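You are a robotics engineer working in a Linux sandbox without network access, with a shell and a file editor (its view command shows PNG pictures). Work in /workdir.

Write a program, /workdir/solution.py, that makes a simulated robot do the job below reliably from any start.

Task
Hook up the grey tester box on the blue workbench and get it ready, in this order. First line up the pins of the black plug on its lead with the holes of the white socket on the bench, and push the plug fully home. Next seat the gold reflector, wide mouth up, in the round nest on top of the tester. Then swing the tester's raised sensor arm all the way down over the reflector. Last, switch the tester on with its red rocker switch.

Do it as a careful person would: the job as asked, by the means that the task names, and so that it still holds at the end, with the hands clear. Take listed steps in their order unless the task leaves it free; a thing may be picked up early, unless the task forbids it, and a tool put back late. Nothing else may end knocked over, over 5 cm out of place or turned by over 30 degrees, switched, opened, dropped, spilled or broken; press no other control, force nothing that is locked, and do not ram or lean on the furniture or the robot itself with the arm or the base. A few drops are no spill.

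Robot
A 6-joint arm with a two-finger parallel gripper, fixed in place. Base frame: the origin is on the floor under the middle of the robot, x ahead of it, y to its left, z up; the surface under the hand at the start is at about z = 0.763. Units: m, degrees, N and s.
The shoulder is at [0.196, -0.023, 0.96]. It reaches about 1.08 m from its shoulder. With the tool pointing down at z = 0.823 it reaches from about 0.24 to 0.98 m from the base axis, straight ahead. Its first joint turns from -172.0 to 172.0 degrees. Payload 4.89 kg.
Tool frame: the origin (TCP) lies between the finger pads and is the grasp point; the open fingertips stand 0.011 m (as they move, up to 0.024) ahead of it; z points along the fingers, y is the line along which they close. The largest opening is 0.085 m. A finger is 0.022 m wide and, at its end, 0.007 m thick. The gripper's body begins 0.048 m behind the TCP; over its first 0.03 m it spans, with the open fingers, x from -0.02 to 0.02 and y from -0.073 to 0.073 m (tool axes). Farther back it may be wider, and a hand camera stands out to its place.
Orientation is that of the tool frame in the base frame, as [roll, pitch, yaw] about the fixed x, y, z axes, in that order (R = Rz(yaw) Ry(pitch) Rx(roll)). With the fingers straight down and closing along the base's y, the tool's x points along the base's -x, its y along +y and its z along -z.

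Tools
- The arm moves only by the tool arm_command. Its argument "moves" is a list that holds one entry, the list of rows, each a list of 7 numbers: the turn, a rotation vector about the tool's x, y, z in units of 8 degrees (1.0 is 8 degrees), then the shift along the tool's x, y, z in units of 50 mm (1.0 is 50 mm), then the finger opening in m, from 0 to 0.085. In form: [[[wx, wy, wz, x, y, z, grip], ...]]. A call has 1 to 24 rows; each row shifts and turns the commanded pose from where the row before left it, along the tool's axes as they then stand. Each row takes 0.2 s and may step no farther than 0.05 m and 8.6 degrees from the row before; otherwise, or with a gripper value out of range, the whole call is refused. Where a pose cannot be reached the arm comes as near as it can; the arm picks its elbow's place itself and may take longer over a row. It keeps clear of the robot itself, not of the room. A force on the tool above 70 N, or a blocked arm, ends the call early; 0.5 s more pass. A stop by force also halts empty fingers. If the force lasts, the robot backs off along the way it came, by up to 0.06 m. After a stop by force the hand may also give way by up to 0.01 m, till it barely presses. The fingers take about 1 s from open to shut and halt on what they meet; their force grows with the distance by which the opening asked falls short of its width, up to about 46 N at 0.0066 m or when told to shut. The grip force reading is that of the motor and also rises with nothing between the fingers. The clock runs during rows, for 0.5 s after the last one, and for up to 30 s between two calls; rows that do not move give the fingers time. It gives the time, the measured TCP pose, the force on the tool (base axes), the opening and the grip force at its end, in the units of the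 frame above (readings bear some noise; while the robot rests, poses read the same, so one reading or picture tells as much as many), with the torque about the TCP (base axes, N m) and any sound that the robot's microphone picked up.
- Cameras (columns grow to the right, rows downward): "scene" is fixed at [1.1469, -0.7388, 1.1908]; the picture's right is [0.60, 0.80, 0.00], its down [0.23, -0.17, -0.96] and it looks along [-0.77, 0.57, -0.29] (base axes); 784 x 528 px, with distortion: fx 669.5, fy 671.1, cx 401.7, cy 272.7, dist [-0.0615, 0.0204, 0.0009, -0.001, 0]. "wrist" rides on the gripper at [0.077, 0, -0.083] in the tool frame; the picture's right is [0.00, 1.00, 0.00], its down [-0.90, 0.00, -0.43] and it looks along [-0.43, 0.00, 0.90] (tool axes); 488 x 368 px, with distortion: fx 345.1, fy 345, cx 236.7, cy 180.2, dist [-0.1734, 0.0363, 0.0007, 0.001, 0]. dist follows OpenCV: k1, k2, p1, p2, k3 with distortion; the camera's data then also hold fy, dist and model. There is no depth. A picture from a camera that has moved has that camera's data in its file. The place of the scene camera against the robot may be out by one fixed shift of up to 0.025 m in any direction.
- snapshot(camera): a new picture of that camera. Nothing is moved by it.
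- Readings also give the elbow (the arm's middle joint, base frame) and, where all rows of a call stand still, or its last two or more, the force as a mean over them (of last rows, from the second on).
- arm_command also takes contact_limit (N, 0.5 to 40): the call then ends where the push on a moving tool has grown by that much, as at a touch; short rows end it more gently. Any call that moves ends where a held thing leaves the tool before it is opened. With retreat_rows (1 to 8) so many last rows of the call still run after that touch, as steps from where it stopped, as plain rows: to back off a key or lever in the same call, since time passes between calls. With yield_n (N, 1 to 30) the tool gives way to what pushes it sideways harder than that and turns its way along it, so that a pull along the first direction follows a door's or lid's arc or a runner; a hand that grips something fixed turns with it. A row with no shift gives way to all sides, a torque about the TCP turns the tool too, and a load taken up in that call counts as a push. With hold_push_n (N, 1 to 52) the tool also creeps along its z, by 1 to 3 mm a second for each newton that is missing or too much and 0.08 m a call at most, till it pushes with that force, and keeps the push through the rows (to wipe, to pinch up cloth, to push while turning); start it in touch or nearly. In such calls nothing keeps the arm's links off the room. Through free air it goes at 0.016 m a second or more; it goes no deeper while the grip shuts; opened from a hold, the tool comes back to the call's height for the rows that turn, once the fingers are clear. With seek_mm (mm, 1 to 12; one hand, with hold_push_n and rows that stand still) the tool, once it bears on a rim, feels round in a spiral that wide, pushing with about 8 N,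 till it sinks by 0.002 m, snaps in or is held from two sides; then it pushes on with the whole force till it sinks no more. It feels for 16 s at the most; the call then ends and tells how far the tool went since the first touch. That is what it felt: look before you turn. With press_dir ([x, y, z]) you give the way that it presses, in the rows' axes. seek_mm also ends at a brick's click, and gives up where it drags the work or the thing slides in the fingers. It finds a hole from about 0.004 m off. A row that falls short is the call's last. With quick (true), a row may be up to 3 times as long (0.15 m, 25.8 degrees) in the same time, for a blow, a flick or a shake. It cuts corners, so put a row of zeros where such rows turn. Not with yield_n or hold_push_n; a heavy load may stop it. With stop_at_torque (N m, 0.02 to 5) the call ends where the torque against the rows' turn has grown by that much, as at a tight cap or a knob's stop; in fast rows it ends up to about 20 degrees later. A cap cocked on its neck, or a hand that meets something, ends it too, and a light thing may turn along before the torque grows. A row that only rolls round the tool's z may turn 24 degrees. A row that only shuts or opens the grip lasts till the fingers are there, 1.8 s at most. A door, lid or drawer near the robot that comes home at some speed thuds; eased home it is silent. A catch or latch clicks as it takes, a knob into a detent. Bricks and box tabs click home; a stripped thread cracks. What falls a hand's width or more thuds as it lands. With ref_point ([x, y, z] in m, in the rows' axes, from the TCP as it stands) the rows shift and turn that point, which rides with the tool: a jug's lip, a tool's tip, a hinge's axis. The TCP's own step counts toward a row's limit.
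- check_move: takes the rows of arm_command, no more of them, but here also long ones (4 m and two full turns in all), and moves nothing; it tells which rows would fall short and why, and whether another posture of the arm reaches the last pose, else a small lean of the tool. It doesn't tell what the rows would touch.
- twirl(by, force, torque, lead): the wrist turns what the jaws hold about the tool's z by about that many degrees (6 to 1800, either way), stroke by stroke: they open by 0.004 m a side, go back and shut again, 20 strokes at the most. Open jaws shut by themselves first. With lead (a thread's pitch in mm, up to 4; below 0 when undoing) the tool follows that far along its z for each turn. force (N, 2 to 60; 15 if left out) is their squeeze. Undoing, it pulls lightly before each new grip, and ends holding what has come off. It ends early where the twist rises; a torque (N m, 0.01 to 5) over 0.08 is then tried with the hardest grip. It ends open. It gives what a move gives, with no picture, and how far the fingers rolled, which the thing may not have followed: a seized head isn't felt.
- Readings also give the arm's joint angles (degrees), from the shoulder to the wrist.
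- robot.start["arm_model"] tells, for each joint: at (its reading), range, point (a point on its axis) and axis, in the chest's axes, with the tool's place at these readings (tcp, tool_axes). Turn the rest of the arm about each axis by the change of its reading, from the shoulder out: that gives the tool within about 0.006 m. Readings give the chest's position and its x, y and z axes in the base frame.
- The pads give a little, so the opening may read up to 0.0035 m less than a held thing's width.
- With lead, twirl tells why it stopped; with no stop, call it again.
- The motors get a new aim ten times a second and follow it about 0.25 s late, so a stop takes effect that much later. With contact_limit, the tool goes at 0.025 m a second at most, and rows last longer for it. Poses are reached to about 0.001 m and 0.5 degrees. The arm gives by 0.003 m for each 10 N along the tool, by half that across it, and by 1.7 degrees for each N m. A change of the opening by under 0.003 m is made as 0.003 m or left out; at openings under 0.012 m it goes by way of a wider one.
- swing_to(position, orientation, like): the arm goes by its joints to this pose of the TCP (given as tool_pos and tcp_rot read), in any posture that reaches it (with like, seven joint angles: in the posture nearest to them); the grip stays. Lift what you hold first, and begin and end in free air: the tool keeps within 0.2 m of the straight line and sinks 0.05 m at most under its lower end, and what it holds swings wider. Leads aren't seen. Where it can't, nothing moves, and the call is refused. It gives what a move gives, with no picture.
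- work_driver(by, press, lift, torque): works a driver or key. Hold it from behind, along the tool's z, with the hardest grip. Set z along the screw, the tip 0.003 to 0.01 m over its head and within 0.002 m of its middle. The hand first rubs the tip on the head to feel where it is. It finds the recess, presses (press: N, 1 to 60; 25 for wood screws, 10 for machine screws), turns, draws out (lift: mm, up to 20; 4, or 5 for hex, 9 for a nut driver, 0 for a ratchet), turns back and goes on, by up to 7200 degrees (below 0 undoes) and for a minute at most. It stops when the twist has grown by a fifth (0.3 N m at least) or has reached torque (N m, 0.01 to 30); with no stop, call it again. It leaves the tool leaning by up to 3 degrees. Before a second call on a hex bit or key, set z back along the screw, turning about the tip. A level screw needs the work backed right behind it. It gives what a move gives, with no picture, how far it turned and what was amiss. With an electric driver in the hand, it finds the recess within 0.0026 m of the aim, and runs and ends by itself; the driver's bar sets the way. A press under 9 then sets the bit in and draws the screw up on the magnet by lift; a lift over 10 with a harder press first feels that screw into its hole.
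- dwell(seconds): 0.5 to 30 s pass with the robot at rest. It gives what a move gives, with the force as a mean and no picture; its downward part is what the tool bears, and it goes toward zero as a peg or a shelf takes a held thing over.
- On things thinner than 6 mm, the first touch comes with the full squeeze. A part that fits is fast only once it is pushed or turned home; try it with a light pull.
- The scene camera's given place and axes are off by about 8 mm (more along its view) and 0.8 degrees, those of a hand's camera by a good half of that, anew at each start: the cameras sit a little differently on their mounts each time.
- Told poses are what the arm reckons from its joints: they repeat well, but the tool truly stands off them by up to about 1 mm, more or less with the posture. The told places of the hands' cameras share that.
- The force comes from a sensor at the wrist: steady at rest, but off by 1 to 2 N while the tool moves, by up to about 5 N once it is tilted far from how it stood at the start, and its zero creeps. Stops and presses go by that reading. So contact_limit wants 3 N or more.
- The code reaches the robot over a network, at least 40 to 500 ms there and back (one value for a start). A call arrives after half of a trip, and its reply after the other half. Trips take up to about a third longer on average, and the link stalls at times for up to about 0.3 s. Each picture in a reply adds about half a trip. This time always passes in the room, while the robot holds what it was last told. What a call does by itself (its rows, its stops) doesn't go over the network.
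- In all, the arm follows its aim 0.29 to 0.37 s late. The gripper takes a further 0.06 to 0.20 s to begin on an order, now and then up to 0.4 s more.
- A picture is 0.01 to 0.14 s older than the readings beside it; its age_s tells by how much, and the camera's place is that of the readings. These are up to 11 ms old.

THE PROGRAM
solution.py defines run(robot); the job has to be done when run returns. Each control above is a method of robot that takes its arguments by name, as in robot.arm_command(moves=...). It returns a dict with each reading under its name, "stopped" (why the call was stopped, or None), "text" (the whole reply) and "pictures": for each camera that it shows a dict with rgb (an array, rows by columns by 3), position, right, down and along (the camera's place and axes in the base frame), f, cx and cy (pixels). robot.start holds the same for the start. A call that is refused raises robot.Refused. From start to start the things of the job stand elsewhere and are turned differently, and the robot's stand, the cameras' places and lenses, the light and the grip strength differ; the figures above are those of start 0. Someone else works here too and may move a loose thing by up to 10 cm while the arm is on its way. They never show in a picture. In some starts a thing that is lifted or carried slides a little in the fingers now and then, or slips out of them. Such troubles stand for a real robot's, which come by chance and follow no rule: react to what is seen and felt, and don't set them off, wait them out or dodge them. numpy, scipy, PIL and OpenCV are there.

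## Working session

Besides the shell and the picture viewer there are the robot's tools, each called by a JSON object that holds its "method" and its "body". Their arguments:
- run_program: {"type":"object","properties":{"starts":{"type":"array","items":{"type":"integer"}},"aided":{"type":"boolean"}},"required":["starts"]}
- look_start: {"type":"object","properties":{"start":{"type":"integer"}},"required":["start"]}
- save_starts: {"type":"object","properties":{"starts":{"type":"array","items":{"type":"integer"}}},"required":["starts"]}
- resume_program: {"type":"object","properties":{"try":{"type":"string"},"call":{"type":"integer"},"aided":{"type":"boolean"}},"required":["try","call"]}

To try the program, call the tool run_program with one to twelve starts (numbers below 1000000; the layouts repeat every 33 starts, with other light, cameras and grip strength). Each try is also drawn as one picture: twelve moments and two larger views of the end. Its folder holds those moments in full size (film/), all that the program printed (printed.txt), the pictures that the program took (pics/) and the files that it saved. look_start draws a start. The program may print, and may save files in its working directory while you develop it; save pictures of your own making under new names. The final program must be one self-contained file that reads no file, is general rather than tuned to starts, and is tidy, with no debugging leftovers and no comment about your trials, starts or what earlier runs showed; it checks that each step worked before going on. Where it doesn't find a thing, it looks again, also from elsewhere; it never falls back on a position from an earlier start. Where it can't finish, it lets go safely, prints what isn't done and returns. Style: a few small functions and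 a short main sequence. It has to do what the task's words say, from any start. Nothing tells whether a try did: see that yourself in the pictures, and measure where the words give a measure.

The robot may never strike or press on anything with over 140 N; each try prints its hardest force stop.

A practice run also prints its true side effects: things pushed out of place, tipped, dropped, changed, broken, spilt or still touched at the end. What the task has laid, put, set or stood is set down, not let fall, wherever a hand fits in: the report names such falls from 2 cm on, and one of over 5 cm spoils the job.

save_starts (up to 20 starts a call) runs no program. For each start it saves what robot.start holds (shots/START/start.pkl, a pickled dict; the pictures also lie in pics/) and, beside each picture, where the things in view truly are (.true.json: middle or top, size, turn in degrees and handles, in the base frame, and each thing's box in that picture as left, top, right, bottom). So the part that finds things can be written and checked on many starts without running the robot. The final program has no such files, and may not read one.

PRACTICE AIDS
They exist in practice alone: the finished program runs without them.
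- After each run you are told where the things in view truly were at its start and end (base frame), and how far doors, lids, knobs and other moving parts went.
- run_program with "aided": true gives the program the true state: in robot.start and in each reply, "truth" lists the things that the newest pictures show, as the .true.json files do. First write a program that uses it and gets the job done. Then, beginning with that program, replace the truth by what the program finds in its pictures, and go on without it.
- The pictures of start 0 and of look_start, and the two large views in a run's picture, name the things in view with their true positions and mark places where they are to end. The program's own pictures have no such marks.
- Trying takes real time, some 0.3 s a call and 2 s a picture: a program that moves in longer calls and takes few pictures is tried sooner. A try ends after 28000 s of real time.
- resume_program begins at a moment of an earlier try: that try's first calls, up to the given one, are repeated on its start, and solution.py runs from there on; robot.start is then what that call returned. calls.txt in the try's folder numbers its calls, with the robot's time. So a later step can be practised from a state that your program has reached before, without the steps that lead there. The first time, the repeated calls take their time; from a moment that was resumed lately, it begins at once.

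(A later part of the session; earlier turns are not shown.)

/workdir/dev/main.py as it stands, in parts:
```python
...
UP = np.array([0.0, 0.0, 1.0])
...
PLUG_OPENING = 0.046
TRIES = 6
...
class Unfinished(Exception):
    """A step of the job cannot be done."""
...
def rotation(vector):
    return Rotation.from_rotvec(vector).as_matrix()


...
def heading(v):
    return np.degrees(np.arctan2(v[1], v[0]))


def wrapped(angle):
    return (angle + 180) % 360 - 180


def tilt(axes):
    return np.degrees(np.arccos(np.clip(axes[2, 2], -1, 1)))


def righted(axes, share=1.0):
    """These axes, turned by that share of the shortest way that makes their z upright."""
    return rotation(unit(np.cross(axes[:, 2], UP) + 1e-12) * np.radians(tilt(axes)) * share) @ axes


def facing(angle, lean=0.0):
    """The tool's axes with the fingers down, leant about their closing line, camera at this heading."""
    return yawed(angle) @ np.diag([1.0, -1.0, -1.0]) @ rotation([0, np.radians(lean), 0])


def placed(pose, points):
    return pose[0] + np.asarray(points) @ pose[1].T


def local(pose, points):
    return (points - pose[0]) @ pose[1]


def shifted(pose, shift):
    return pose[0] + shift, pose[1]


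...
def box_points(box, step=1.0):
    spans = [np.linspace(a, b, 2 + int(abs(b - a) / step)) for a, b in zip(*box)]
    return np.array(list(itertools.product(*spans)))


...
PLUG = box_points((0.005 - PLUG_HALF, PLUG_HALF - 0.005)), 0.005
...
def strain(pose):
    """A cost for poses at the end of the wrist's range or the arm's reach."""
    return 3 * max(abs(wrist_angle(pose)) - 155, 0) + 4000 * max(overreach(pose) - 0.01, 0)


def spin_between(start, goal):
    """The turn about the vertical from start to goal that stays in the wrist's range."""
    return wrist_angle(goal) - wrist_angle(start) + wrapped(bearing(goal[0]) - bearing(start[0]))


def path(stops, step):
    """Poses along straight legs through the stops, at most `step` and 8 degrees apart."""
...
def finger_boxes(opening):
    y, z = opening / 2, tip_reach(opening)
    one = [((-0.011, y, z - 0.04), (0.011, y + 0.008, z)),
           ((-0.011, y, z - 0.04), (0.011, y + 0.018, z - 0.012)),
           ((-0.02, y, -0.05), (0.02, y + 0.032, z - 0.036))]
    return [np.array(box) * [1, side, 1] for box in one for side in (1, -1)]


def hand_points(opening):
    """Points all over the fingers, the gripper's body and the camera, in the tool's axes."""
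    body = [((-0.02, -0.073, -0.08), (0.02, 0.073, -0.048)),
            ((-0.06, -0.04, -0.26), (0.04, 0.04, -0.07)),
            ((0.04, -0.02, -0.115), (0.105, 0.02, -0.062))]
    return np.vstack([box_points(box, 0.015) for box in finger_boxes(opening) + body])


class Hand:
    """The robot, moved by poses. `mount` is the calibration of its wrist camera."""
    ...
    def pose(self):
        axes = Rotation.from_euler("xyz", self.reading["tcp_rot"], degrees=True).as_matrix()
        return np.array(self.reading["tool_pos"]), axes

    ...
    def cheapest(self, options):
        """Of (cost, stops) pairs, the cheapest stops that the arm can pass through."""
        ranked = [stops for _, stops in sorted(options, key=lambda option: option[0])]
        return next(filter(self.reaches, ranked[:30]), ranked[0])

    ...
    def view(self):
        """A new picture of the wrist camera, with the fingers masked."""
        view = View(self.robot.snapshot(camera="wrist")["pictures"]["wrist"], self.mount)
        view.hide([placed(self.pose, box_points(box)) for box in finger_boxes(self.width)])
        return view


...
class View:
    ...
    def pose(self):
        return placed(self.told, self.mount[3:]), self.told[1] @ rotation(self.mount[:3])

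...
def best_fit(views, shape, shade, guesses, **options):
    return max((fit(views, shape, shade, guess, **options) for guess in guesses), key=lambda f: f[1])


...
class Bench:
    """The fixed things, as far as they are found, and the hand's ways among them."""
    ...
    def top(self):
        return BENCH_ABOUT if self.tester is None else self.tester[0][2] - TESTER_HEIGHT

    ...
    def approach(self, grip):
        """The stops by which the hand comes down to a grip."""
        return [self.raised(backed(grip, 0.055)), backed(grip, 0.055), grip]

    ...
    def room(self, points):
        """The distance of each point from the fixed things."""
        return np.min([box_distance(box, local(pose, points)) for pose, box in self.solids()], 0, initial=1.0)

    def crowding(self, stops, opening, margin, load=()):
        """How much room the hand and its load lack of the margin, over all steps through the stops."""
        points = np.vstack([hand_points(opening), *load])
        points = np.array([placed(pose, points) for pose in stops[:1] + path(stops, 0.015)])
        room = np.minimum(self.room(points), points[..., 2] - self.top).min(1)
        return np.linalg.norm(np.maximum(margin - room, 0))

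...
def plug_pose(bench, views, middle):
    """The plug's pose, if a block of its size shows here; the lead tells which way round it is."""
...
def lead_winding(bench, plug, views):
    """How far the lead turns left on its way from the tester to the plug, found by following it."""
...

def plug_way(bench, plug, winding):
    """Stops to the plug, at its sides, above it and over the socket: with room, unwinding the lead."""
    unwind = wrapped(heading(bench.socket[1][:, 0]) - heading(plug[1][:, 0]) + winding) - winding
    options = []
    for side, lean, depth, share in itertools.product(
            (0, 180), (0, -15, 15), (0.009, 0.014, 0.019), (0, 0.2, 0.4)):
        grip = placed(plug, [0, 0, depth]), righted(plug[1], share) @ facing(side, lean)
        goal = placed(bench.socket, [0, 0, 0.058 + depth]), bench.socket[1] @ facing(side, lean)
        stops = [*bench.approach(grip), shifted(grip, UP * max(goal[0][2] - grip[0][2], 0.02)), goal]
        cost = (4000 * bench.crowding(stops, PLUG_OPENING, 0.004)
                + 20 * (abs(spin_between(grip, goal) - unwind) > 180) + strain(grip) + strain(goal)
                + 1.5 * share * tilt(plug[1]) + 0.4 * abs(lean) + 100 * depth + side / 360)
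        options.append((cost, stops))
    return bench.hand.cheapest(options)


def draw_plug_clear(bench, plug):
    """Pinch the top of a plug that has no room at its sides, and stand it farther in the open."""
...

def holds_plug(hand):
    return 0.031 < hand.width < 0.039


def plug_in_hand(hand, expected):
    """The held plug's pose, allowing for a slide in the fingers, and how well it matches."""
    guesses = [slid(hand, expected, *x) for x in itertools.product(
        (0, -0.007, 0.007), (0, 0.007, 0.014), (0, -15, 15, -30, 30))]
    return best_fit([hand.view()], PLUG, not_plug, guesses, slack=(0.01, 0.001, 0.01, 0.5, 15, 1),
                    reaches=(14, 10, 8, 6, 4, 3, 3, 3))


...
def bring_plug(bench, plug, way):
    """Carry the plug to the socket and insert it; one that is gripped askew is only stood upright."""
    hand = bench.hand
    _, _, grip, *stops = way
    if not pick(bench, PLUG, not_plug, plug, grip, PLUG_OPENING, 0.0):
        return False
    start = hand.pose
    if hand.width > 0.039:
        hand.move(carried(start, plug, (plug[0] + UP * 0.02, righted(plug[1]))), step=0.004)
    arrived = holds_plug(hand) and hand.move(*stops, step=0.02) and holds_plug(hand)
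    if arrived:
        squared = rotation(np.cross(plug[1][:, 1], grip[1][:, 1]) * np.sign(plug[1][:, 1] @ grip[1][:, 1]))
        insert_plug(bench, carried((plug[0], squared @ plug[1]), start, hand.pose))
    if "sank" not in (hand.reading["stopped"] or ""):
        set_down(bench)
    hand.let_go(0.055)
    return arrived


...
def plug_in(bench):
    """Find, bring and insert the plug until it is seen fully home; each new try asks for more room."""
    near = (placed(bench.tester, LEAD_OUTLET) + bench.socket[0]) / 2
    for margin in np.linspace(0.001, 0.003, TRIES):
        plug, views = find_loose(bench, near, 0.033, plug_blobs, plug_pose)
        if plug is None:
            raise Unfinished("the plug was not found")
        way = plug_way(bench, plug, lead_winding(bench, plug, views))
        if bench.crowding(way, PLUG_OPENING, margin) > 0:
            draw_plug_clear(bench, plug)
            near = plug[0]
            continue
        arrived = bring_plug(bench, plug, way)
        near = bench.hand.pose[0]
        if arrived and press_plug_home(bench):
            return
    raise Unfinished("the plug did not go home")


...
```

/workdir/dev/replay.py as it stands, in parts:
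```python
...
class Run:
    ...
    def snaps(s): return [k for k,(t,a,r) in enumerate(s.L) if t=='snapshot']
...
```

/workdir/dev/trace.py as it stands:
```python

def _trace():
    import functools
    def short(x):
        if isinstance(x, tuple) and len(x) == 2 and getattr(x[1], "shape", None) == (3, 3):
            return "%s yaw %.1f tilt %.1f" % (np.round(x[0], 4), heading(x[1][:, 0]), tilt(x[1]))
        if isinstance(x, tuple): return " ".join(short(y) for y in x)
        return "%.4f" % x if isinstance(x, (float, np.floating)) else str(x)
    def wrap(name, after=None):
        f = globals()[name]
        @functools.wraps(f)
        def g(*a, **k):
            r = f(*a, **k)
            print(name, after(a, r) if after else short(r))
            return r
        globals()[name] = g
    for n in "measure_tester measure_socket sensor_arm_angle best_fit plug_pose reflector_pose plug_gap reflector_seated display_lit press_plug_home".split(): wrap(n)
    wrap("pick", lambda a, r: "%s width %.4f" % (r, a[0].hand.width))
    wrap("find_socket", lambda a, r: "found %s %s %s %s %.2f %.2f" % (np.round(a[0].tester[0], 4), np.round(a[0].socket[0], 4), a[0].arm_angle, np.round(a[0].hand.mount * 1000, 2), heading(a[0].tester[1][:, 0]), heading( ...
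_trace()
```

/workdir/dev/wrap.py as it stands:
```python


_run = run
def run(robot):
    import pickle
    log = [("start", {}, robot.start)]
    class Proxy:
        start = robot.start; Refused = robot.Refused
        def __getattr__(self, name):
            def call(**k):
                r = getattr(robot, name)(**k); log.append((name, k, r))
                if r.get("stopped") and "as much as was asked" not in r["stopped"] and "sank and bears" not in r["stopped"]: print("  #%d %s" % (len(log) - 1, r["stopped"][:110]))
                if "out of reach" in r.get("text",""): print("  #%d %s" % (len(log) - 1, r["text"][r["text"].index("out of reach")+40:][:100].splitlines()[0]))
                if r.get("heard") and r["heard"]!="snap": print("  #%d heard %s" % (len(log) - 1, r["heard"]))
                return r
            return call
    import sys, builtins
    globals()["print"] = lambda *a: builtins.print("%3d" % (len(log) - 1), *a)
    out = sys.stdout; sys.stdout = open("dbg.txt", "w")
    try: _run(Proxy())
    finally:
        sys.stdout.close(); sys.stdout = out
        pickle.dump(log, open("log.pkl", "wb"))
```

View /workdir/runs/030_start27/seq.png

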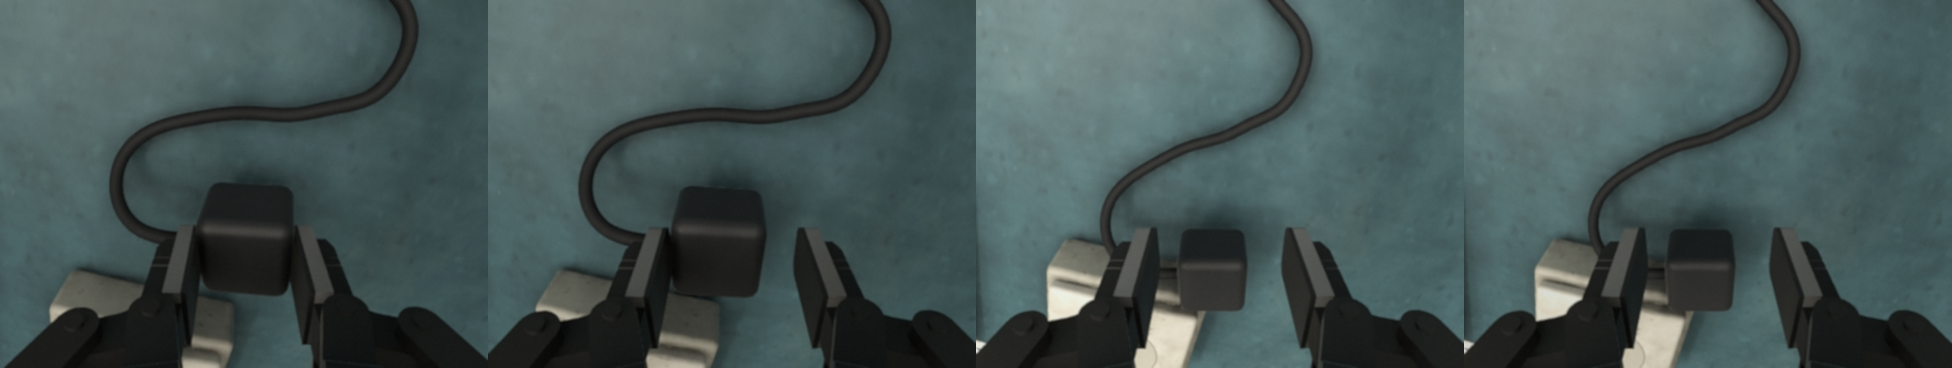

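```bash
cd /workdir/dev; cp main.py main_v7.py; python - <<'EOF'
s=open('main.py').read()
def rep(a,b,n=1):
    global s
    assert s.count(a)==n,(a,s.count(a))
    s=s.replace(a,b)
a=s.index('def plug_way'); b=s.index('def holds_plug')
s=s[:a]+'''def plug_grips():
    """Grips as (side, lean, slide, depth, share): by the sides, off centre, and over the lead by the top."""
    leans, slides = (0, -15, 15, -30, 30), (0, -0.008, 0.008)
    return [*itertools.product((0, 180), leans[:3], [0], (0.009, 0.014, 0.019), (0, 0.2, 0.4)),
            *itertools.product((0, 180), leans, slides, (0.016, 0.024), [0]),
            *itertools.product((90, 270), leans, slides, [0.027], [0])]


def plug_way(bench, plug, winding, margin):
    """Stops to the plug, above it and over the socket: with room, a firm grip and unwinding the lead."""
    unwind = wrapped(heading(bench.socket[1][:, 0]) - heading(plug[1][:, 0]) + winding) - winding
    options = []
    for side, lean, slide, depth, share in plug_grips():
        tool = facing(side, lean)
        grip = placed(plug, tool @ [slide, 0, -depth]), righted(plug[1], share) @ tool
        goal = placed(bench.socket, tool @ [slide, 0, -depth] + UP * 0.058), bench.socket[1] @ tool
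        stops = [*bench.approach(grip), shifted(grip, UP * max(goal[0][2] - grip[0][2], 0.02)), goal]
        cost = (4000 * bench.crowding(stops + [shifted(goal, -UP * 0.04)], PLUG_OPENING, margin)
                + 20 * (abs(spin_between(grip, goal) - unwind) > 180) + strain(grip) + strain(goal)
                + 1.5 * share * tilt(plug[1]) + 0.4 * abs(lean) + 100 * depth + side / 360
                + 1000 * abs(slide) + 3000 * max(depth - 0.02, 0))
        options.append((cost, stops))
    return bench.hand.cheapest(options)


'''+s[b:]
rep('''    return best_fit([hand.view()], PLUG, not_plug, guesses, slack=(0.01, 0.001, 0.01, 0.5, 15, 1),
                    reaches=(14, 10, 8, 6, 4, 3, 3, 3))
''','''    pinched = np.abs(hand.pose[1][:, 1] @ expected[1]) > 0.7
    slack = *np.where(pinched, 0.001, 0.01), *np.where(pinched, 15, [0.5, 0.5, 1])
    return best_fit([hand.view()], PLUG, not_plug, guesses, slack=slack, reaches=(14, 10, 8, 6, 4, 3, 3, 3))
''')
rep('''        squared = rotation(np.cross(plug[1][:, 1], grip[1][:, 1]) * np.sign(plug[1][:, 1] @ grip[1][:, 1]))
''','''        squared = rotation(np.cross(plug[1] @ np.round(grip[1][:, 1] @ plug[1]), grip[1][:, 1]))
''')
rep('''    for margin in np.linspace(0.001, 0.003, TRIES):''','''    for margin in np.linspace(0.004, 0.008, TRIES):''')
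rep('''        way = plug_way(bench, plug, lead_winding(bench, plug, views))
        if bench.crowding(way, PLUG_OPENING, margin) > 0:
            draw_plug_clear(bench, plug)
            near = plug[0]
            continue
        arrived = bring_plug(bench, plug, way)
''','''        arrived = bring_plug(bench, plug, plug_way(bench, plug, lead_winding(bench, plug, views), margin))
''')
rep('''    return np.vstack([box_points(box, 0.015) for box in finger_boxes(opening) + body])
''','''    fingers = finger_boxes(opening)
    return np.vstack([box_points(box, 0.006) for box in fingers[:4]]
                     + [box_points(box, 0.015) for box in fingers[4:] + body])
''')
open('main.py','w').write(s)
EOF
cat > t36.py <<'EOF'
from t32 import *
import main, main_v6 as v6
from multiprocessing import Pool
v6.Hand.reaches=lambda s,st:True
def rm(b,stops,opening=PLUG_OPENING):
    pts=np.array([placed(p,hand_points(opening)) for p in stops[:1]+path(stops,0.004)])
    return np.minimum(b.room(pts),pts[...,2]-b.top).min()
def desc(b,plug,way):
    g=way[2]; t=b.socket[1].T@way[-1][1]
    return 'side %4.0f lean %3.0f off %s room %.1f'%(heading(t[:,0]),np.degrees(np.arcsin(t[2,0])),np.round(local(g,plug[0])*1000),rm(b,way)*1000)
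def job(d):
    run,start=int(os.path.basename(d)[:3]),int(d.split('start')[1])
    R=Run(run,start); b=R.bench
    l=[l for l in open(d+'/dbg.txt') if 'plug_pose [' in l or ' plug [' in l]
    if not l: return None
    k=int(l[0].split()[0]); views=[R.view(j) for j in R.snaps() if j<=k][-3:]
    mid=np.array(re.search(r'\[(.*?)\]',l[0])[1].split(),float)
    plug=plug_pose(b,views,mid)
    if plug is None: return f'{run} {start} none'
    w=lead_winding(b,plug,views); t0=time.time()
    way=plug_way(b,plug,w,0.004); t1=time.time()
    b6=v6.Bench(v6.Hand(R)); b6.tester,b6.socket,b6.arm_angle=b.tester,b.socket,b.arm_angle
    return f'{run} {start} L{start%33} tilt {tilt(plug[1]):.0f} | {desc(b,plug,way)} | old {desc(b,plug,v6.plug_way(b6,plug,w))} | {t1-t0:.1f}s'
if __name__=='__main__':
    ds=[d for d in sorted(glob.glob('/workdir/runs/0*_start*')) if int(os.path.basename(d)[:3]) in (11,12,13,16,29) and os.path.exists(d+'/log.pkl')]
    with Pool(2) as P:
        for r in P.imap(job,ds):
            if r: print(r)
EOF
OMP_NUM_THREADS=1 python t36.py
```

```text
11 17 L17 tilt 1 | side   -0 lean   0 off [0. 0. 9.] room 21.8 | old side   -0 lean   0 off [0. 0. 9.] room 21.8 | 6.5s
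11 18 L18 tilt 3 | side    0 lean   0 off [-0.  0.  9.] room 19.9 | old side    0 lean   0 off [-0.  0.  9.] room 19.9 | 8.3s
11 19 L19 tilt 5 | side  180 lean   0 off [-0.  0.  9.] room 18.9 | old side  180 lean   0 off [-0.  0.  9.] room 18.9 | 7.7s
11 8 L8 tilt 11 | side  180 lean   0 off [-0. -0.  9.] room 15.0 | old side  180 lean   0 off [-0. -0.  9.] room 15.0 | 8.2s
12 33 L0 tilt 12 | side    0 lean   0 off [-0.  0.  9.] room 13.6 | old side    0 lean   0 off [-0.  0.  9.] room 13.6 | 8.4s
12 34 L1 tilt 2 | side  180 lean   0 off [-0.  0.  9.] room 20.4 | old side  180 lean   0 off [-0.  0.  9.] room 20.4 | 7.7s
12 35 L2 tilt 15 | side   -0 lean   0 off [-0. -0.  9.] room 13.7 | old side   -0 lean   0 off [-0. -0.  9.] room 13.7 | 8.1s
12 36 L3 tilt 1 | side    0 lean   0 off [-0.  0.  9.] room 21.0 | old side    0 lean   0 off [-0.  0.  9.] room 21.0 | 6.8s
12 37 L4 tilt 19 | side  180 lean   0 off [0. 0. 9.] room 9.9 | old side  180 lean   0 off [0. 0. 9.] room 9.9 | 8.8s
12 38 L5 tilt 3 | side   -0 lean   0 off [ 8. -0. 16.] room 4.9 | old side   -0 lean   0 off [ 0. -0. 19.] room 0.1 | 5.2s
12 39 L6 tilt 4 | side  180 lean   0 off [0. 0. 9.] room 19.1 | old side  180 lean   0 off [0. 0. 9.] room 19.1 | 8.2s
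12 40 L7 tilt 17 | side  180 lean -15 off [ 0.  0. 14.] room 14.1 | old side  180 lean -15 off [ 2. -0.  9.] room 9.8 | 8.4s
12 41 L8 tilt 12 | side  180 lean   0 off [-0.  0.  9.] room 15.3 | old side  180 lean   0 off [-0.  0.  9.] room 15.3 | 8.5s
12 42 L9 tilt 1 | side    0 lean   0 off [-0. -0.  9.] room 20.4 | old side    0 lean   0 off [-0. -0.  9.] room 20.4 | 5.1s
13 43 L10 tilt 33 | side   -0 lean   0 off [-0. -0.  9.] room 4.5 | old side   -0 lean   0 off [-0. -0.  9.] room 4.5 | 8.9s
13 44 L11 tilt 4 | side   -0 lean   0 off [0. 0. 9.] room 19.3 | old side   -0 lean   0 off [0. 0. 9.] room 19.3 | 6.5s
13 45 L12 tilt 0 | side   -0 lean   0 off [-0.  0.  9.] room 21.1 | old side   -0 lean   0 off [-0.  0.  9.] room 21.1 | 7.1s
13 46 L13 tilt 3 | side  180 lean   0 off [ 0. -0.  9.] room 19.6 | old side  180 lean   0 off [ 0. -0.  9.] room 19.6 | 6.4s
13 47 L14 tilt 0 | side  180 lean   0 off [0. 0. 9.] room 21.1 | old side  180 lean   0 off [0. 0. 9.] room 21.1 | 8.1s
13 48 L15 tilt 2 | side   -0 lean   0 off [-0. -0.  9.] room 20.5 | old side   -0 lean   0 off [-0. -0.  9.] room 20.5 | 5.9s
16 49 L16 tilt 3 | side  180 lean   0 off [-0.  0.  9.] room 19.8 | old side  180 lean   0 off [-0.  0.  9.] room 19.8 | 7.8s
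16 50 L17 tilt 1 | side   -0 lean   0 off [-0.  0.  9.] room 21.3 | old side   -0 lean   0 off [-0.  0.  9.] room 21.3 | 6.4s
16 51 L18 tilt 3 | side   -0 lean   0 off [-0. -0.  9.] room 19.9 | old side   -0 lean   0 off [-0. -0.  9.] room 19.9 | 8.4s
16 52 L19 tilt 4 | side  180 lean   0 off [ 0. -0.  9.] room 19.3 | old side  180 lean   0 off [ 0. -0.  9.] room 19.3 | 8.0s
16 70 L4 tilt 19 | side  180 lean   0 off [-0.  0.  9.] room 10.3 | old side  180 lean   0 off [-0.  0.  9.] room 10.3 | 9.1s
16 74 L8 tilt 11 | side  180 lean   0 off [0. 0. 9.] room 14.7 | old side  180 lean   0 off [0. 0. 9.] room 14.7 | 8.5s
29 27 L27 tilt 3 | side   90 lean   0 off [ 0. -0. 27.] room 11.1 | old side    0 lean   0 off [-0.  0. 19.] room -3.5 | 7.0s
29 35 L2 tilt 15 | side    0 lean   0 off [-0.  0.  9.] room 12.6 | old side    0 lean   0 off [-0.  0.  9.] room 12.6 | 8.6s
29 56 L23 tilt 1 | side  180 lean   0 off [-0. -0.  9.] room 21.3 | old side  180 lean   0 off [-0. -0.  9.] room 21.3 | 8.4s
29 57 L24 tilt 6 | side   -0 lean   0 off [-0.  0.  9.] room 18.3 | old side   -0 lean   0 off [-0.  0.  9.] room 18.3 | 7.4s
29 62 L29 tilt 33 | side  180 lean -30 off [ 0. -0. 16.] room 2.9 | old side    0 lean  15 off [-5. -0. 18.] room -5.9 | 9.4s
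```

```bash
cd /workdir/dev; cat > wrapgrips.py <<'EOF'

def _force_grips():
    real_way, real_grips = plug_way, plug_grips
    def way(bench, plug, winding, margin):
        rng = np.random.default_rng(int(abs(plug[0][0]) * 1e5))
        cramped = min(bench.room(plug[0]), bench.room(plug[0] + UP * 0.1)) < 0.045
        some = [g for g in real_grips()[54:] if (g[0] % 180 or g[3] > 0.02 and g[2]) and rng.uniform() < (0.3 if g[0] % 180 else 0.1)]
        globals()["plug_grips"] = real_grips if cramped or margin > 0.0041 else lambda: some
        w = real_way(bench, plug, winding, margin)
        t = bench.socket[1].T @ w[-1][1]
        print("grip", "own" if cramped else "forced", "side %.0f lean %.0f" % (heading(t[:, 0]), np.degrees(np.arcsin(t[2, 0]))), np.round(local(w[2], plug[0]) * 1000))
        return w
    globals()["plug_way"] = way
    def stop(bench): raise Unfinished("test ends here")
    globals()["seat_reflector"] = stop
_force_grips()
EOF
cat main.py trace.py wrapgrips.py wrap.py > ../solution.py
```

```text
(no output)
```

{"method": "run_program", "body": {"starts": [27,60,62,38,56,57,35]}}

```text
start 27: the program ran to its end; ended at 231 s after 120 calls; force stops 0; side effects: none; picture: runs/031_start27/film.png
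truly, at the start (base frame, m): tester plug middle [0.749, -0.17, 0.783], turned 149.0 degrees; socket middle [0.827, -0.145, 0.789], turned 45.0 degrees; gold reflector middle [0.453, -0.311, 0.782], turned -79.0 degrees; tester nest top [0.558, -0.505, 0.803], turned 45.0 degrees; sensor arm middle [0.52, -0.37, 0.911], turned to 120.0 degrees (shut 0.0, open 120.0); power switch middle [0.653, -0.493, 0.809], turned to -12.0 degrees (shut -12.0, open 12.0); reflector middle [0.301, -0.653, 0.786], turned -143.0 degrees; reflector middle [0.239, -0.721, 0.786], turned -119.0 degrees; reflector middle [0.18, -0.784, 0.786], turned 108.0 degrees; grey work tray middle [0.274, -0.751, 0.773], turned 47.0 degrees; reflector middle [0.361, -0.718, 0.786], turned -179.0 degrees; frosted lens middle [0.388, -0.552, 0.764], turned 45.0 degrees; reflector middle [0.306, -0.778, 0.786], turned 75.0 degrees
truly, at the end (base frame, m): tester plug middle [0.828, -0.145, 0.806], turned 46.0 degrees; socket middle [0.827, -0.145, 0.789], turned 45.0 degrees; gold reflector middle [0.453, -0.311, 0.782], turned -79.0 degrees; tester nest top [0.558, -0.505, 0.803], turned 45.0 degrees; sensor arm middle [0.52, -0.37, 0.911], turned to 120.0 degrees (shut 0.0, open 120.0); power switch middle [0.653, -0.493, 0.809], turned to -12.0 degrees (shut -12.0, open 12.0); tester lead middle [0.706, -0.25, 0.778]; job card middle [0.983, -0.116, 0.759], turned 133.0 degrees; bench scale middle [0.991, -0.307, 0.767], turned 41.0 degrees; reset button middle [0.893, -0.424, 0.798], slid to -0.0 (shut 0.0, open 0.003); count button middle [0.868, -0.449, 0.798], slid to -0.0 (shut 0.0, open 0.003); test button middle [0.683, -0.463, 0.808], slid to -0.0 (shut 0.0, open 0.003); bench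 scale tare button middle [1.09, -0.335, 0.777], slid to -0.0 (shut 0.0, open 0.002); rubber stamp middle [0.873, -0.548, 0.797], turned 45.0 degrees
truly, parts that move: sensor arm turns from 0 (shut) to 120 (open) degrees: 120 at the start, 120 to 120 on the way, 120 at the end; power switch turns from -12 (shut) to 12 (open) degrees: -12 at the start, -12 to -12 on the way, -12 at the end; test button slides from 0 (shut) to 3 (open) mm: -0 at the start, -0 to -0 on the way, -0 at the end; count button slides from 0 (shut) to 3 (open) mm: -0 at the start, -0 to -0 on the way, -0 at the end; reset button slides from 0 (shut) to 3 (open) mm: -0 at the start, -0 to -0 on the way, -0 at the end; bench scale tare button slides from 0 (shut) to 2 (open) mm: -0 at the start, -0 to -0 on the way, -0 at the end

start 60: the program ran to its end; ended at 190 s after 121 calls; force stops 0; side effects: none; picture: runs/031_start60/film.png
truly, at the start (base frame, m): tester plug middle [0.749, -0.17, 0.783], turned 149.0 degrees; socket middle [0.827, -0.146, 0.789], turned 45.0 degrees; gold reflector middle [0.452, -0.311, 0.782], turned -79.0 degrees; tester nest top [0.558, -0.505, 0.803], turned 45.0 degrees; sensor arm middle [0.52, -0.37, 0.911], turned to 120.0 degrees (shut 0.0, open 120.0); power switch middle [0.653, -0.493, 0.809], turned to -12.0 degrees (shut -12.0, open 12.0); reflector middle [0.3, -0.653, 0.786], turned -143.0 degrees; frosted lens middle [0.388, -0.552, 0.764], turned 45.0 degrees; black lens tray middle [0.417, -0.584, 0.767], turned 42.0 degrees; reflector middle [0.238, -0.721, 0.786], turned -119.0 degrees; reflector middle [0.361, -0.718, 0.786], turned -179.0 degrees; frosted lens middle [0.448, -0.617, 0.764], turned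 45.0 degrees; grey work tray middle [0.273, -0.751, 0.773], turned 47.0 degrees; reflector middle [0.306, -0.778, 0.786], turned 75.0 degrees; reflector middle [0.18, -0.784, 0.786], turned 108.0 degrees
truly, at the end (base frame, m): tester plug middle [0.828, -0.146, 0.806], turned 46.0 degrees; socket middle [0.827, -0.146, 0.789], turned 45.0 degrees; gold reflector middle [0.452, -0.311, 0.782], turned -79.0 degrees; tester nest top [0.558, -0.505, 0.803], turned 45.0 degrees; sensor arm middle [0.52, -0.37, 0.911], turned to 120.0 degrees (shut 0.0, open 120.0); power switch middle [0.653, -0.493, 0.809], turned to -12.0 degrees (shut -12.0, open 12.0); tester lead middle [0.705, -0.25, 0.778]; job card middle [0.983, -0.116, 0.759], turned 133.0 degrees; bench scale middle [0.991, -0.307, 0.767], turned 41.0 degrees; reset button middle [0.893, -0.424, 0.798], slid to -0.0 (shut 0.0, open 0.003); count button middle [0.868, -0.449, 0.798], slid to -0.0 (shut 0.0, open 0.003); test button middle [0.683, -0.464, 0.808], slid to -0.0 (shut 0.0, open 0.003); rubber stamp middle [0.873, -0.548, 0.797], turned 45.0 degrees
truly, parts that move: sensor arm turns from 0 (shut) to 120 (open) degrees: 120 at the start, 120 to 120 on the way, 120 at the end; power switch turns from -12 (shut) to 12 (open) degrees: -12 at the start, -12 to -12 on the way, -12 at the end; test button slides from 0 (shut) to 3 (open) mm: -0 at the start, -0 to -0 on the way, -0 at the end; reset button slides from 0 (shut) to 3 (open) mm: -0 at the start, -0 to -0 on the way, -0 at the end; count button slides from 0 (shut) to 3 (open) mm: -0 at the start, -0 to -0 on the way, -0 at the end; bench scale tare button slides from 0 (shut) to 2 (open) mm: -0 at the start, -0 to -0 on the way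, -0 at the end

start 62: the program ran to its end; ended at 185 s after 89 calls; force stops 0; side effects: none; picture: runs/031_start62/film.png
truly, at the start (base frame, m): tester plug middle [0.592, -0.315, 0.784], turned -88.0 degrees; socket middle [0.885, -0.129, 0.794], turned 47.0 degrees; gold reflector middle [0.417, -0.167, 0.786], turned 4.0 degrees; tester nest top [0.626, -0.496, 0.808], turned 47.0 degrees; sensor arm middle [0.584, -0.363, 0.915], turned to 120.0 degrees (shut 0.0, open 120.0); power switch middle [0.72, -0.482, 0.813], turned to -12.0 degrees (shut -12.0, open 12.0); tester lead middle [0.606, -0.303, 0.776]; test button middle [0.75, -0.451, 0.812], slid to -0.0 (shut 0.0, open 0.003); frosted lens middle [0.457, -0.549, 0.768], turned 47.0 degrees
truly, at the end (base frame, m): tester plug middle [0.885, -0.13, 0.81], turned 47.0 degrees; socket middle [0.885, -0.129, 0.794], turned 47.0 degrees; gold reflector middle [0.417, -0.167, 0.786], turned 4.0 degrees; tester nest top [0.626, -0.496, 0.808], turned 47.0 degrees; sensor arm middle [0.584, -0.363, 0.915], turned to 120.0 degrees (shut 0.0, open 120.0); power switch middle [0.72, -0.482, 0.813], turned to -12.0 degrees (shut -12.0, open 12.0); tester lead middle [0.754, -0.229, 0.8]; job card middle [1.039, -0.096, 0.763], turned 135.0 degrees; bench scale middle [1.053, -0.286, 0.772], turned 43.0 degrees; reset button middle [0.959, -0.406, 0.802], slid to -0.0 (shut 0.0, open 0.003); count button middle [0.934, -0.432, 0.802], slid to -0.0 (shut 0.0, open 0.003); test button middle [0.75, -0.451, 0.812], slid to -0.0 (shut 0.0, open 0.003); rubber stamp middle [0.942, -0.531, 0.802], turned 47.0 degrees
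truly, parts that move: sensor arm turns from 0 (shut) to 120 (open) degrees: 120 at the start, 120 to 120 on the way, 120 at the end; power switch turns from -12 (shut) to 12 (open) degrees: -12 at the start, -12 to -12 on the way, -12 at the end; test button slides from 0 (shut) to 3 (open) mm: -0 at the start, -0 to -0 on the way, -0 at the end; count button slides from 0 (shut) to 3 (open) mm: -0 at the start, -0 to -0 on the way, -0 at the end; reset button slides from 0 (shut) to 3 (open) mm: -0 at the start, -0 to -0 on the way, -0 at the end; bench scale tare button slides from 0 (shut) to 2 (open) mm: -0 at the start, -0 to -0 on the way, -0 at the end

start 38: the program ran to its end; ended at 152 s after 71 calls; force stops 0; side effects: none; picture: runs/031_start38/film.png
truly, at the start (base frame, m): tester plug middle [0.713, -0.179, 0.775], turned 58.0 degrees; socket middle [0.812, -0.193, 0.782], turned 44.0 degrees; gold reflector middle [0.333, -0.296, 0.774], turned 144.0 degrees; tester nest top [0.531, -0.543, 0.796], turned 44.0 degrees; sensor arm middle [0.497, -0.408, 0.903], turned to 120.0 degrees (shut 0.0, open 120.0); power switch middle [0.626, -0.535, 0.801], turned to -12.0 degrees (shut -12.0, open 12.0); reflector middle [0.269, -0.684, 0.778], turned -145.0 degrees; frosted lens middle [0.359, -0.585, 0.756], turned 44.0 degrees; reflector middle [0.204, -0.749, 0.778], turned -121.0 degrees; black lens tray middle [0.387, -0.618, 0.759], turned 41.0 degrees; reflector middle [0.327, -0.75, 0.778], turned 179.0 degrees
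truly, at the end (base frame, m): tester plug middle [0.812, -0.193, 0.798], turned 44.0 degrees; socket middle [0.812, -0.193, 0.782], turned 44.0 degrees; gold reflector middle [0.333, -0.296, 0.774], turned 144.0 degrees; tester nest top [0.531, -0.543, 0.796], turned 44.0 degrees; sensor arm middle [0.497, -0.408, 0.903], turned to 120.0 degrees (shut 0.0, open 120.0); tester lead middle [0.681, -0.289, 0.775]; job card middle [0.968, -0.169, 0.751], turned 132.0 degrees; bench scale middle [0.97, -0.36, 0.759], turned 40.0 degrees; reset button middle [0.868, -0.473, 0.79], slid to -0.0 (shut 0.0, open 0.003); count button middle [0.842, -0.498, 0.79], slid to -0.0 (shut 0.0, open 0.003); rubber stamp middle [0.844, -0.597, 0.789], turned 44.0 degrees
truly, parts that move: sensor arm turns from 0 (shut) to 120 (open) degrees: 120 at the start, 120 to 120 on the way, 120 at the end; power switch turns from -12 (shut) to 12 (open) degrees: -12 at the start, -12 to -12 on the way, -12 at the end; test button slides from 0 (shut) to 3 (open) mm: -0 at the start, -0 to -0 on the way, -0 at the end; reset button slides from 0 (shut) to 3 (open) mm: -0 at the start, -0 to -0 on the way, -0 at the end; count button slides from 0 (shut) to 3 (open) mm: -0 at the start, -0 to -0 on the way, -0 at the end; bench scale tare button slides from 0 (shut) to 2 (open) mm: -0 at the start, -0 to -0 on the way, -0 at the end

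start 56: the program ran to its end; ended at 219 s after 89 calls; force stops 0; side effects: none; picture: runs/031_start56/film.png
truly, at the start (base frame, m): tester plug middle [0.744, -0.419, 0.784], turned -148.0 degrees; socket middle [0.813, -0.195, 0.791], turned 40.0 degrees; gold reflector middle [0.1, -0.382, 0.783], turned -132.0 degrees; tester nest top [0.51, -0.526, 0.805], turned 40.0 degrees; sensor arm middle [0.485, -0.389, 0.912], turned to 120.0 degrees (shut 0.0, open 120.0); power switch middle [0.606, -0.524, 0.81], turned to -12.0 degrees (shut -12.0, open 12.0); reflector middle [0.24, -0.649, 0.787], turned -148.0 degrees; frosted lens middle [0.336, -0.557, 0.765], turned 40.0 degrees; black lens tray middle [0.362, -0.591, 0.769], turned 37.0 degrees; reflector middle [0.171, -0.71, 0.787], turned -124.0 degrees; reflector middle [0.293, -0.719, 0.787], turned 175.0 degrees; frosted lens middle [0.39, -0.627, 0.765], turned 40.0 degrees; grey work tray middle [0.203, -0.744, 0.775], turned 42.0 degrees; reflector middle [0.233, -0.774, 0.787], turned 69.0 degrees; reflector middle [0.107, -0.768, 0.787], turned 103.0 degrees
truly, at the end (base frame, m): tester plug middle [0.813, -0.195, 0.807], turned 40.0 degrees; socket middle [0.813, -0.195, 0.791], turned 40.0 degrees; gold reflector middle [0.1, -0.382, 0.783], turned -132.0 degrees; tester nest top [0.51, -0.526, 0.805], turned 40.0 degrees; sensor arm middle [0.485, -0.389, 0.912], turned to 120.0 degrees (shut 0.0, open 120.0); power switch middle [0.606, -0.524, 0.81], turned to -12.0 degrees (shut -12.0, open 12.0); tester lead middle [0.676, -0.282, 0.78]; job card middle [0.97, -0.18, 0.76], turned 128.0 degrees; bench scale middle [0.96, -0.371, 0.769], turned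 36.0 degrees; reset button middle [0.852, -0.478, 0.799], slid to -0.0 (shut 0.0, open 0.003); count button middle [0.824, -0.501, 0.799], slid to -0.0 (shut 0.0, open 0.003); test button middle [0.638, -0.497, 0.809], slid to -0.0 (shut 0.0, open 0.003); bench scale tare button middle [1.055, -0.409, 0.779], slid to -0.0 (shut 0.0, open 0.002); rubber stamp middle [0.819, -0.6, 0.799], turned 40.0 degrees
truly, parts that move: sensor arm turns from 0 (shut) to 120 (open) degrees: 120 at the start, 120 to 120 on the way, 120 at the end; power switch turns from -12 (shut) to 12 (open) degrees: -12 at the start, -12 to -12 on the way, -12 at the end; test button slides from 0 (shut) to 3 (open) mm: -0 at the start, -0 to -0 on the way, -0 at the end; count button slides from 0 (shut) to 3 (open) mm: -0 at the start, -0 to -0 on the way, -0 at the end; reset button slides from 0 (shut) to 3 (open) mm: -0 at the start, -0 to -0 on the way, -0 at the end; bench scale tare button slides from 0 (shut) to 2 (open) mm: -0 at the start, -0 to -0 on the way, -0 at the end

start 57: the program ran to its end; ended at 125 s after 59 calls; force stops 0; side effects: none; picture: runs/031_start57/film.png
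truly, at the start (base frame, m): tester plug middle [0.738, -0.365, 0.776], turned 141.0 degrees; socket middle [0.806, -0.234, 0.782], turned 39.0 degrees; gold reflector middle [0.47, -0.291, 0.775], turned 157.0 degrees; tester nest top [0.499, -0.561, 0.796], turned 39.0 degrees; sensor arm middle [0.476, -0.424, 0.904], turned to 120.0 degrees (shut 0.0, open 120.0); power switch middle [0.594, -0.56, 0.802], turned to -12.0 degrees (shut -12.0, open 12.0)
truly, at the end (base frame, m): tester plug middle [0.806, -0.234, 0.799], turned 39.0 degrees; socket middle [0.806, -0.234, 0.782], turned 39.0 degrees; gold reflector middle [0.47, -0.291, 0.775], turned 157.0 degrees; tester nest top [0.499, -0.561, 0.796], turned 39.0 degrees; sensor arm middle [0.476, -0.424, 0.904], turned to 120.0 degrees (shut 0.0, open 120.0); power switch middle [0.594, -0.56, 0.802], turned to -12.0 degrees (shut -12.0, open 12.0); tester lead middle [0.671, -0.326, 0.776]; job card middle [0.964, -0.222, 0.751], turned 127.0 degrees; bench scale middle [0.951, -0.412, 0.76], turned 35.0 degrees; reset button middle [0.841, -0.518, 0.79], slid to -0.0 (shut 0.0, open 0.003); count button middle [0.813, -0.54, 0.79], slid to -0.0 (shut 0.0, open 0.003); test button middle [0.627, -0.534, 0.8], slid to -0.0 (shut 0.0, open 0.003); bench scale tare button middle [1.046, -0.451, 0.77], slid to -0.0 (shut 0.0, open 0.002); rubber stamp middle [0.807, -0.639, 0.79], turned 39.0 degrees
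truly, parts that move: sensor arm turns from 0 (shut) to 120 (open) degrees: 120 at the start, 120 to 120 on the way, 120 at the end; power switch turns from -12 (shut) to 12 (open) degrees: -12 at the start, -12 to -12 on the way, -12 at the end; test button slides from 0 (shut) to 3 (open) mm: -0 at the start, -0 to -0 on the way, -0 at the end; count button slides from 0 (shut) to 3 (open) mm: -0 at the start, -0 to -0 on the way, -0 at the end; reset button slides from 0 (shut) to 3 (open) mm: -0 at the start, -0 to -0 on the way, -0 at the end; bench scale tare button slides from 0 (shut) to 2 (open) mm: -0 at the start, -0 to -0 on the way, -0 at the end

start 35: the program ran to its end; ended at 124 s after 63 calls; force stops 0; side effects: none; picture: runs/031_start35/film.png
truly, at the start (base frame, m): tester plug middle [0.636, -0.318, 0.774], turned 174.0 degrees; socket middle [0.848, -0.247, 0.781], turned 41.0 degrees; gold reflector middle [0.462, -0.287, 0.774], turned 85.0 degrees; tester nest top [0.552, -0.585, 0.795], turned 41.0 degrees; sensor arm middle [0.525, -0.448, 0.903], turned to 120.0 degrees (shut 0.0, open 120.0); power switch middle [0.648, -0.58, 0.801], turned to -12.0 degrees (shut -12.0, open 12.0); tester lead middle [0.628, -0.37, 0.763]
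truly, at the end (base frame, m): tester plug middle [0.848, -0.247, 0.798], turned 41.0 degrees; socket middle [0.848, -0.247, 0.781], turned 41.0 degrees; gold reflector middle [0.462, -0.287, 0.774], turned 85.0 degrees; tester nest top [0.552, -0.585, 0.795], turned 41.0 degrees; sensor arm middle [0.525, -0.448, 0.903], turned to 120.0 degrees (shut 0.0, open 120.0); power switch middle [0.648, -0.58, 0.801], turned to -12.0 degrees (shut -12.0, open 12.0); tester lead middle [0.717, -0.341, 0.772]; job card middle [1.005, -0.23, 0.75], turned 129.0 degrees; bench scale middle [0.999, -0.421, 0.759], turned 37.0 degrees; reset button middle [0.893, -0.53, 0.789], slid to -0.0 (shut 0.0, open 0.003); count button middle [0.866, -0.553, 0.789], slid to -0.0 (shut 0.0, open 0.003); test button middle [0.68, -0.553, 0.799], slid to -0.0 (shut 0.0, open 0.003); rubber stamp middle [0.863, -0.652, 0.789], turned 41.0 degrees
truly, parts that move: sensor arm turns from 0 (shut) to 120 (open) degrees: 120 at the start, 120 to 120 on the way, 120 at the end; power switch turns from -12 (shut) to 12 (open) degrees: -12 at the start, -12 to -12 on the way, -12 at the end; test button slides from 0 (shut) to 3 (open) mm: -0 at the start, -0 to -0 on the way, -0 at the end; count button slides from 0 (shut) to 3 (open) mm: -0 at the start, -0 to -0 on the way, -0 at the end; reset button slides from 0 (shut) to 3 (open) mm: -0 at the start, -0 to -0 on the way, -0 at the end; bench scale tare button slides from 0 (shut) to 2 (open) mm: -0 at the start, -0 to -0 on the way, -0 at the end
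```

```bash
cd /workdir/dev; for s in 27 60 62 38 56 57 35; do echo "== $s"; grep -v "find_socket\|measure_\|sensor_arm\|Stopped: test" ../runs/031_start$s/dbg.txt | cut -c1-130 ; done
```

```text
== 27
 41 best_fit [ 0.7489 -0.1698  0.7929] yaw -30.8 tilt 2.8 0.7752
 41 plug_pose [ 0.7489 -0.1698  0.7929] yaw 149.2 tilt 2.8
 42 grip own side 90 lean 0 [ 0.  0. 27.]
 47 pick True width 0.0348
 49 best_fit [ 0.8271 -0.1451  0.8481] yaw 44.9 tilt 24.4 0.6229
 55   #55 rm can: row 5 (row 5: joint 3 at its end (1 is at the shoulder); short by 0.011 m and 0.0 degrees)
 60 best_fit [ 0.827  -0.1454  0.826 ] yaw 44.2 tilt 1.0 0.1453
 60 plug_gap None
 60 press_plug_home False
 69 best_fit [ 0.8033 -0.1666  0.8288] yaw 87.3 tilt 50.7 0.8603
 69 plug_pose [ 0.8033 -0.1666  0.8288] yaw 87.3 tilt 50.8
 91 grip own side 90 lean -30 [ 0. -0. 27.]
 96 pick True width 0.0344
 98 best_fit [ 0.8274 -0.1457  0.8554] yaw 45.7 tilt 0.5 0.8222
108 best_fit [ 0.8261 -0.145   0.827 ] yaw 46.0 tilt 1.2 0.6771
108 plug_gap 0.0110
118 best_fit [ 0.8275 -0.1454  0.8156] yaw 45.8 tilt 0.5 0.8499
118 plug_gap -0.0004
118 press_plug_home True
== 60
 43 best_fit [ 0.7492 -0.1704  0.7914] yaw -30.8 tilt 2.8 0.8548
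 43 plug_pose [ 0.7492 -0.1703  0.7914] yaw 149.2 tilt 2.8
 44 grip own side 90 lean 0 [-0. -0. 27.]
 49 pick True width 0.0357
 51 best_fit [ 0.8229 -0.1427  0.8692] yaw 44.9 tilt 63.2 0.6069
 52   #52 rm can: row 5 (row 5: joint 3 at its end (1 is at the shoulder); short by 0.003 m and 3.0 degrees)
 55   #55 rm can: row 1 (row 1: joint 3 at its end (1 is at the shoulder); short by 0.005 m and 0.0 degrees)
 60 best_fit [ 0.8263 -0.1438  0.8277] yaw 45.9 tilt 3.2 0.1669
 60 plug_gap None
 60 press_plug_home False
 69 best_fit [ 0.797  -0.1566  0.8282] yaw 87.5 tilt 51.3 0.8811
 69 plug_pose [ 0.797  -0.1566  0.8282] yaw 87.5 tilt 51.3
 92 grip own side -0 lean 0 [ 4. -3. 13.]
 97 pick True width 0.0363
 99 best_fit [ 0.8312 -0.1426  0.8563] yaw 45.4 tilt 22.1 0.9438
109 best_fit [ 0.8274 -0.1458  0.815 ] yaw 45.8 tilt 0.2 0.8912
109 plug_gap -0.0001
119 best_fit [ 0.8273 -0.1458  0.815 ] yaw 45.8 tilt 0.4 0.9072
119 plug_gap -0.0002
119 press_plug_home True
== 62
 29 best_fit [ 0.5868 -0.3166  0.7916] yaw 91.2 tilt 33.3 0.6777
 29 plug_pose [ 0.5868 -0.3166  0.7916] yaw -88.8 tilt 33.3
 30 grip own side 180 lean -30 [ 0. -0. 16.]
 35 pick True width 0.0359
 38 best_fit [ 0.8847 -0.1306  0.8639] yaw 41.6 tilt 79.9 0.7672
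 39   #39 rm can: row 9 (row 9: joint 3 at its end (1 is at the shoulder); short by 0.003 m and 6.0 degrees)
 42   #42 rm can: row 2 (row 2: joint 3 at its end (1 is at the shoulder); short by 0.013 m and 0.0 degrees)
 44   #44 rm can: row 2 (row 2: joint 3 at its end (1 is at the shoulder); short by 0.004 m and 6.0 degrees)
 45   #45 rm can: row 2 (row 2: joint 3 at its end (1 is at the shoulder); short by 0.008 m and 0.0 degrees)
 48 best_fit [ 0.883  -0.131   0.8356] yaw 45.4 tilt 2.9 0.2608
 48 plug_gap None
 48 press_plug_home False
 57 best_fit [ 0.7675 -0.2048  0.7858] yaw -34.3 tilt 48.9 0.8548
 57 plug_pose [ 0.7675 -0.2048  0.7858] yaw -34.4 tilt 48.9
 58 grip forced side -90 lean -15 [ 0.  0. 27.]
 64 pick True width 0.0343
 66 best_fit [ 0.8871 -0.1329  0.86  ] yaw 47.2 tilt 1.4 0.8120
 71   #71 rm can: row 4 (row 4: joint 3 at its end (1 is at the shoulder); short by 0.016 m and 0.0 degrees)
 77 best_fit [ 0.885  -0.1308  0.8198] yaw 46.9 tilt 0.6 0.9202
 77 plug_gap -0.0004
 87 best_fit [ 0.8851 -0.1307  0.8198] yaw 46.9 tilt 0.6 0.9098
 87 plug_gap -0.0005
 87 press_plug_home True
== 38
 41 best_fit [ 0.7138 -0.1796  0.7857] yaw 57.8 tilt 3.5 0.8781
 41 plug_pose [ 0.7138 -0.1796  0.7857] yaw 57.8 tilt 3.5
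 42 grip own side -0 lean 0 [ 8. -0. 16.]
 47 pick True width 0.0361
 49 best_fit [ 0.8115 -0.1937  0.8505] yaw 44.1 tilt 0.8 0.9573
 59 best_fit [ 0.8116 -0.194   0.8085] yaw 43.9 tilt 1.3 0.8878
 59 plug_gap 0.0000
 69 best_fit [ 0.8121 -0.1935  0.8082] yaw 44.1 tilt 0.3 0.8710
 69 plug_gap -0.0003
 69 press_plug_home True
== 56
 29 best_fit [ 0.7446 -0.4191  0.7943] yaw 32.6 tilt 0.9 0.9230
 29 plug_pose [ 0.7446 -0.4191  0.7943] yaw -147.4 tilt 0.9
 30 grip forced side -90 lean 15 [ 0. -0. 27.]
 35 pick True width 0.0348
 38 best_fit [ 0.8133 -0.195   0.8614] yaw 40.8 tilt 40.5 0.7508
 50 best_fit [ 0.8136 -0.1937  0.8303] yaw 39.3 tilt 1.1 0.1765
 50 plug_gap None
 50 press_plug_home False
 59 best_fit [ 0.7921 -0.1935  0.8356] yaw -10.2 tilt 26.3 0.8554
 59 plug_pose [ 0.7921 -0.1935  0.8356] yaw -10.2 tilt 26.3
 60 grip own side 180 lean 0 [-0.  0.  9.]
 65 pick True width 0.0360
 67 best_fit [ 0.8128 -0.194   0.8603] yaw 40.4 tilt 0.3 0.9057
 77 best_fit [ 0.8133 -0.1943  0.8174] yaw 40.4 tilt 0.4 0.9095
 77 plug_gap -0.0003
 87 best_fit [ 0.8134 -0.1943  0.8167] yaw 40.3 tilt 0.3 0.9106
 87 plug_gap -0.0011
 87 press_plug_home True
== 57
 29 best_fit [ 0.737  -0.3664  0.7875] yaw 48.4 tilt 9.9 0.4637
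 29 plug_pose [ 0.7378 -0.3658  0.7853] yaw 140.6 tilt 5.3
 30 grip forced side -0 lean 0 [ 8. -0. 24.]
 35 pick True width 0.0360
 37 best_fit [ 0.8064 -0.2343  0.8523] yaw 39.3 tilt 0.2 0.9636
 47 best_fit [ 0.8058 -0.2339  0.8089] yaw 39.5 tilt 0.9 0.9150
 47 plug_gap -0.0001
 57 best_fit [ 0.8062 -0.2337  0.8085] yaw 39.7 tilt 0.2 0.8614
 57 plug_gap -0.0005
 57 press_plug_home True
== 35
 33 best_fit [ 0.6364 -0.3162  0.7848] yaw -6.1 tilt 15.6 0.6835
 33 plug_pose [ 0.6364 -0.3162  0.7848] yaw 173.9 tilt 15.6
 34 grip forced side -0 lean 0 [-8.  0. 24.]
 39 pick True width 0.0360
 41 best_fit [ 0.8488 -0.2482  0.8502] yaw 40.3 tilt 1.5 0.9332
 51 best_fit [ 0.8481 -0.2473  0.8082] yaw 41.6 tilt 0.2 0.8265
 51 plug_gap -0.0003
 61 best_fit [ 0.8481 -0.2475  0.8077] yaw 41.4 tilt 0.3 0.8754
 61 plug_gap -0.0007
 61 press_plug_home True
```

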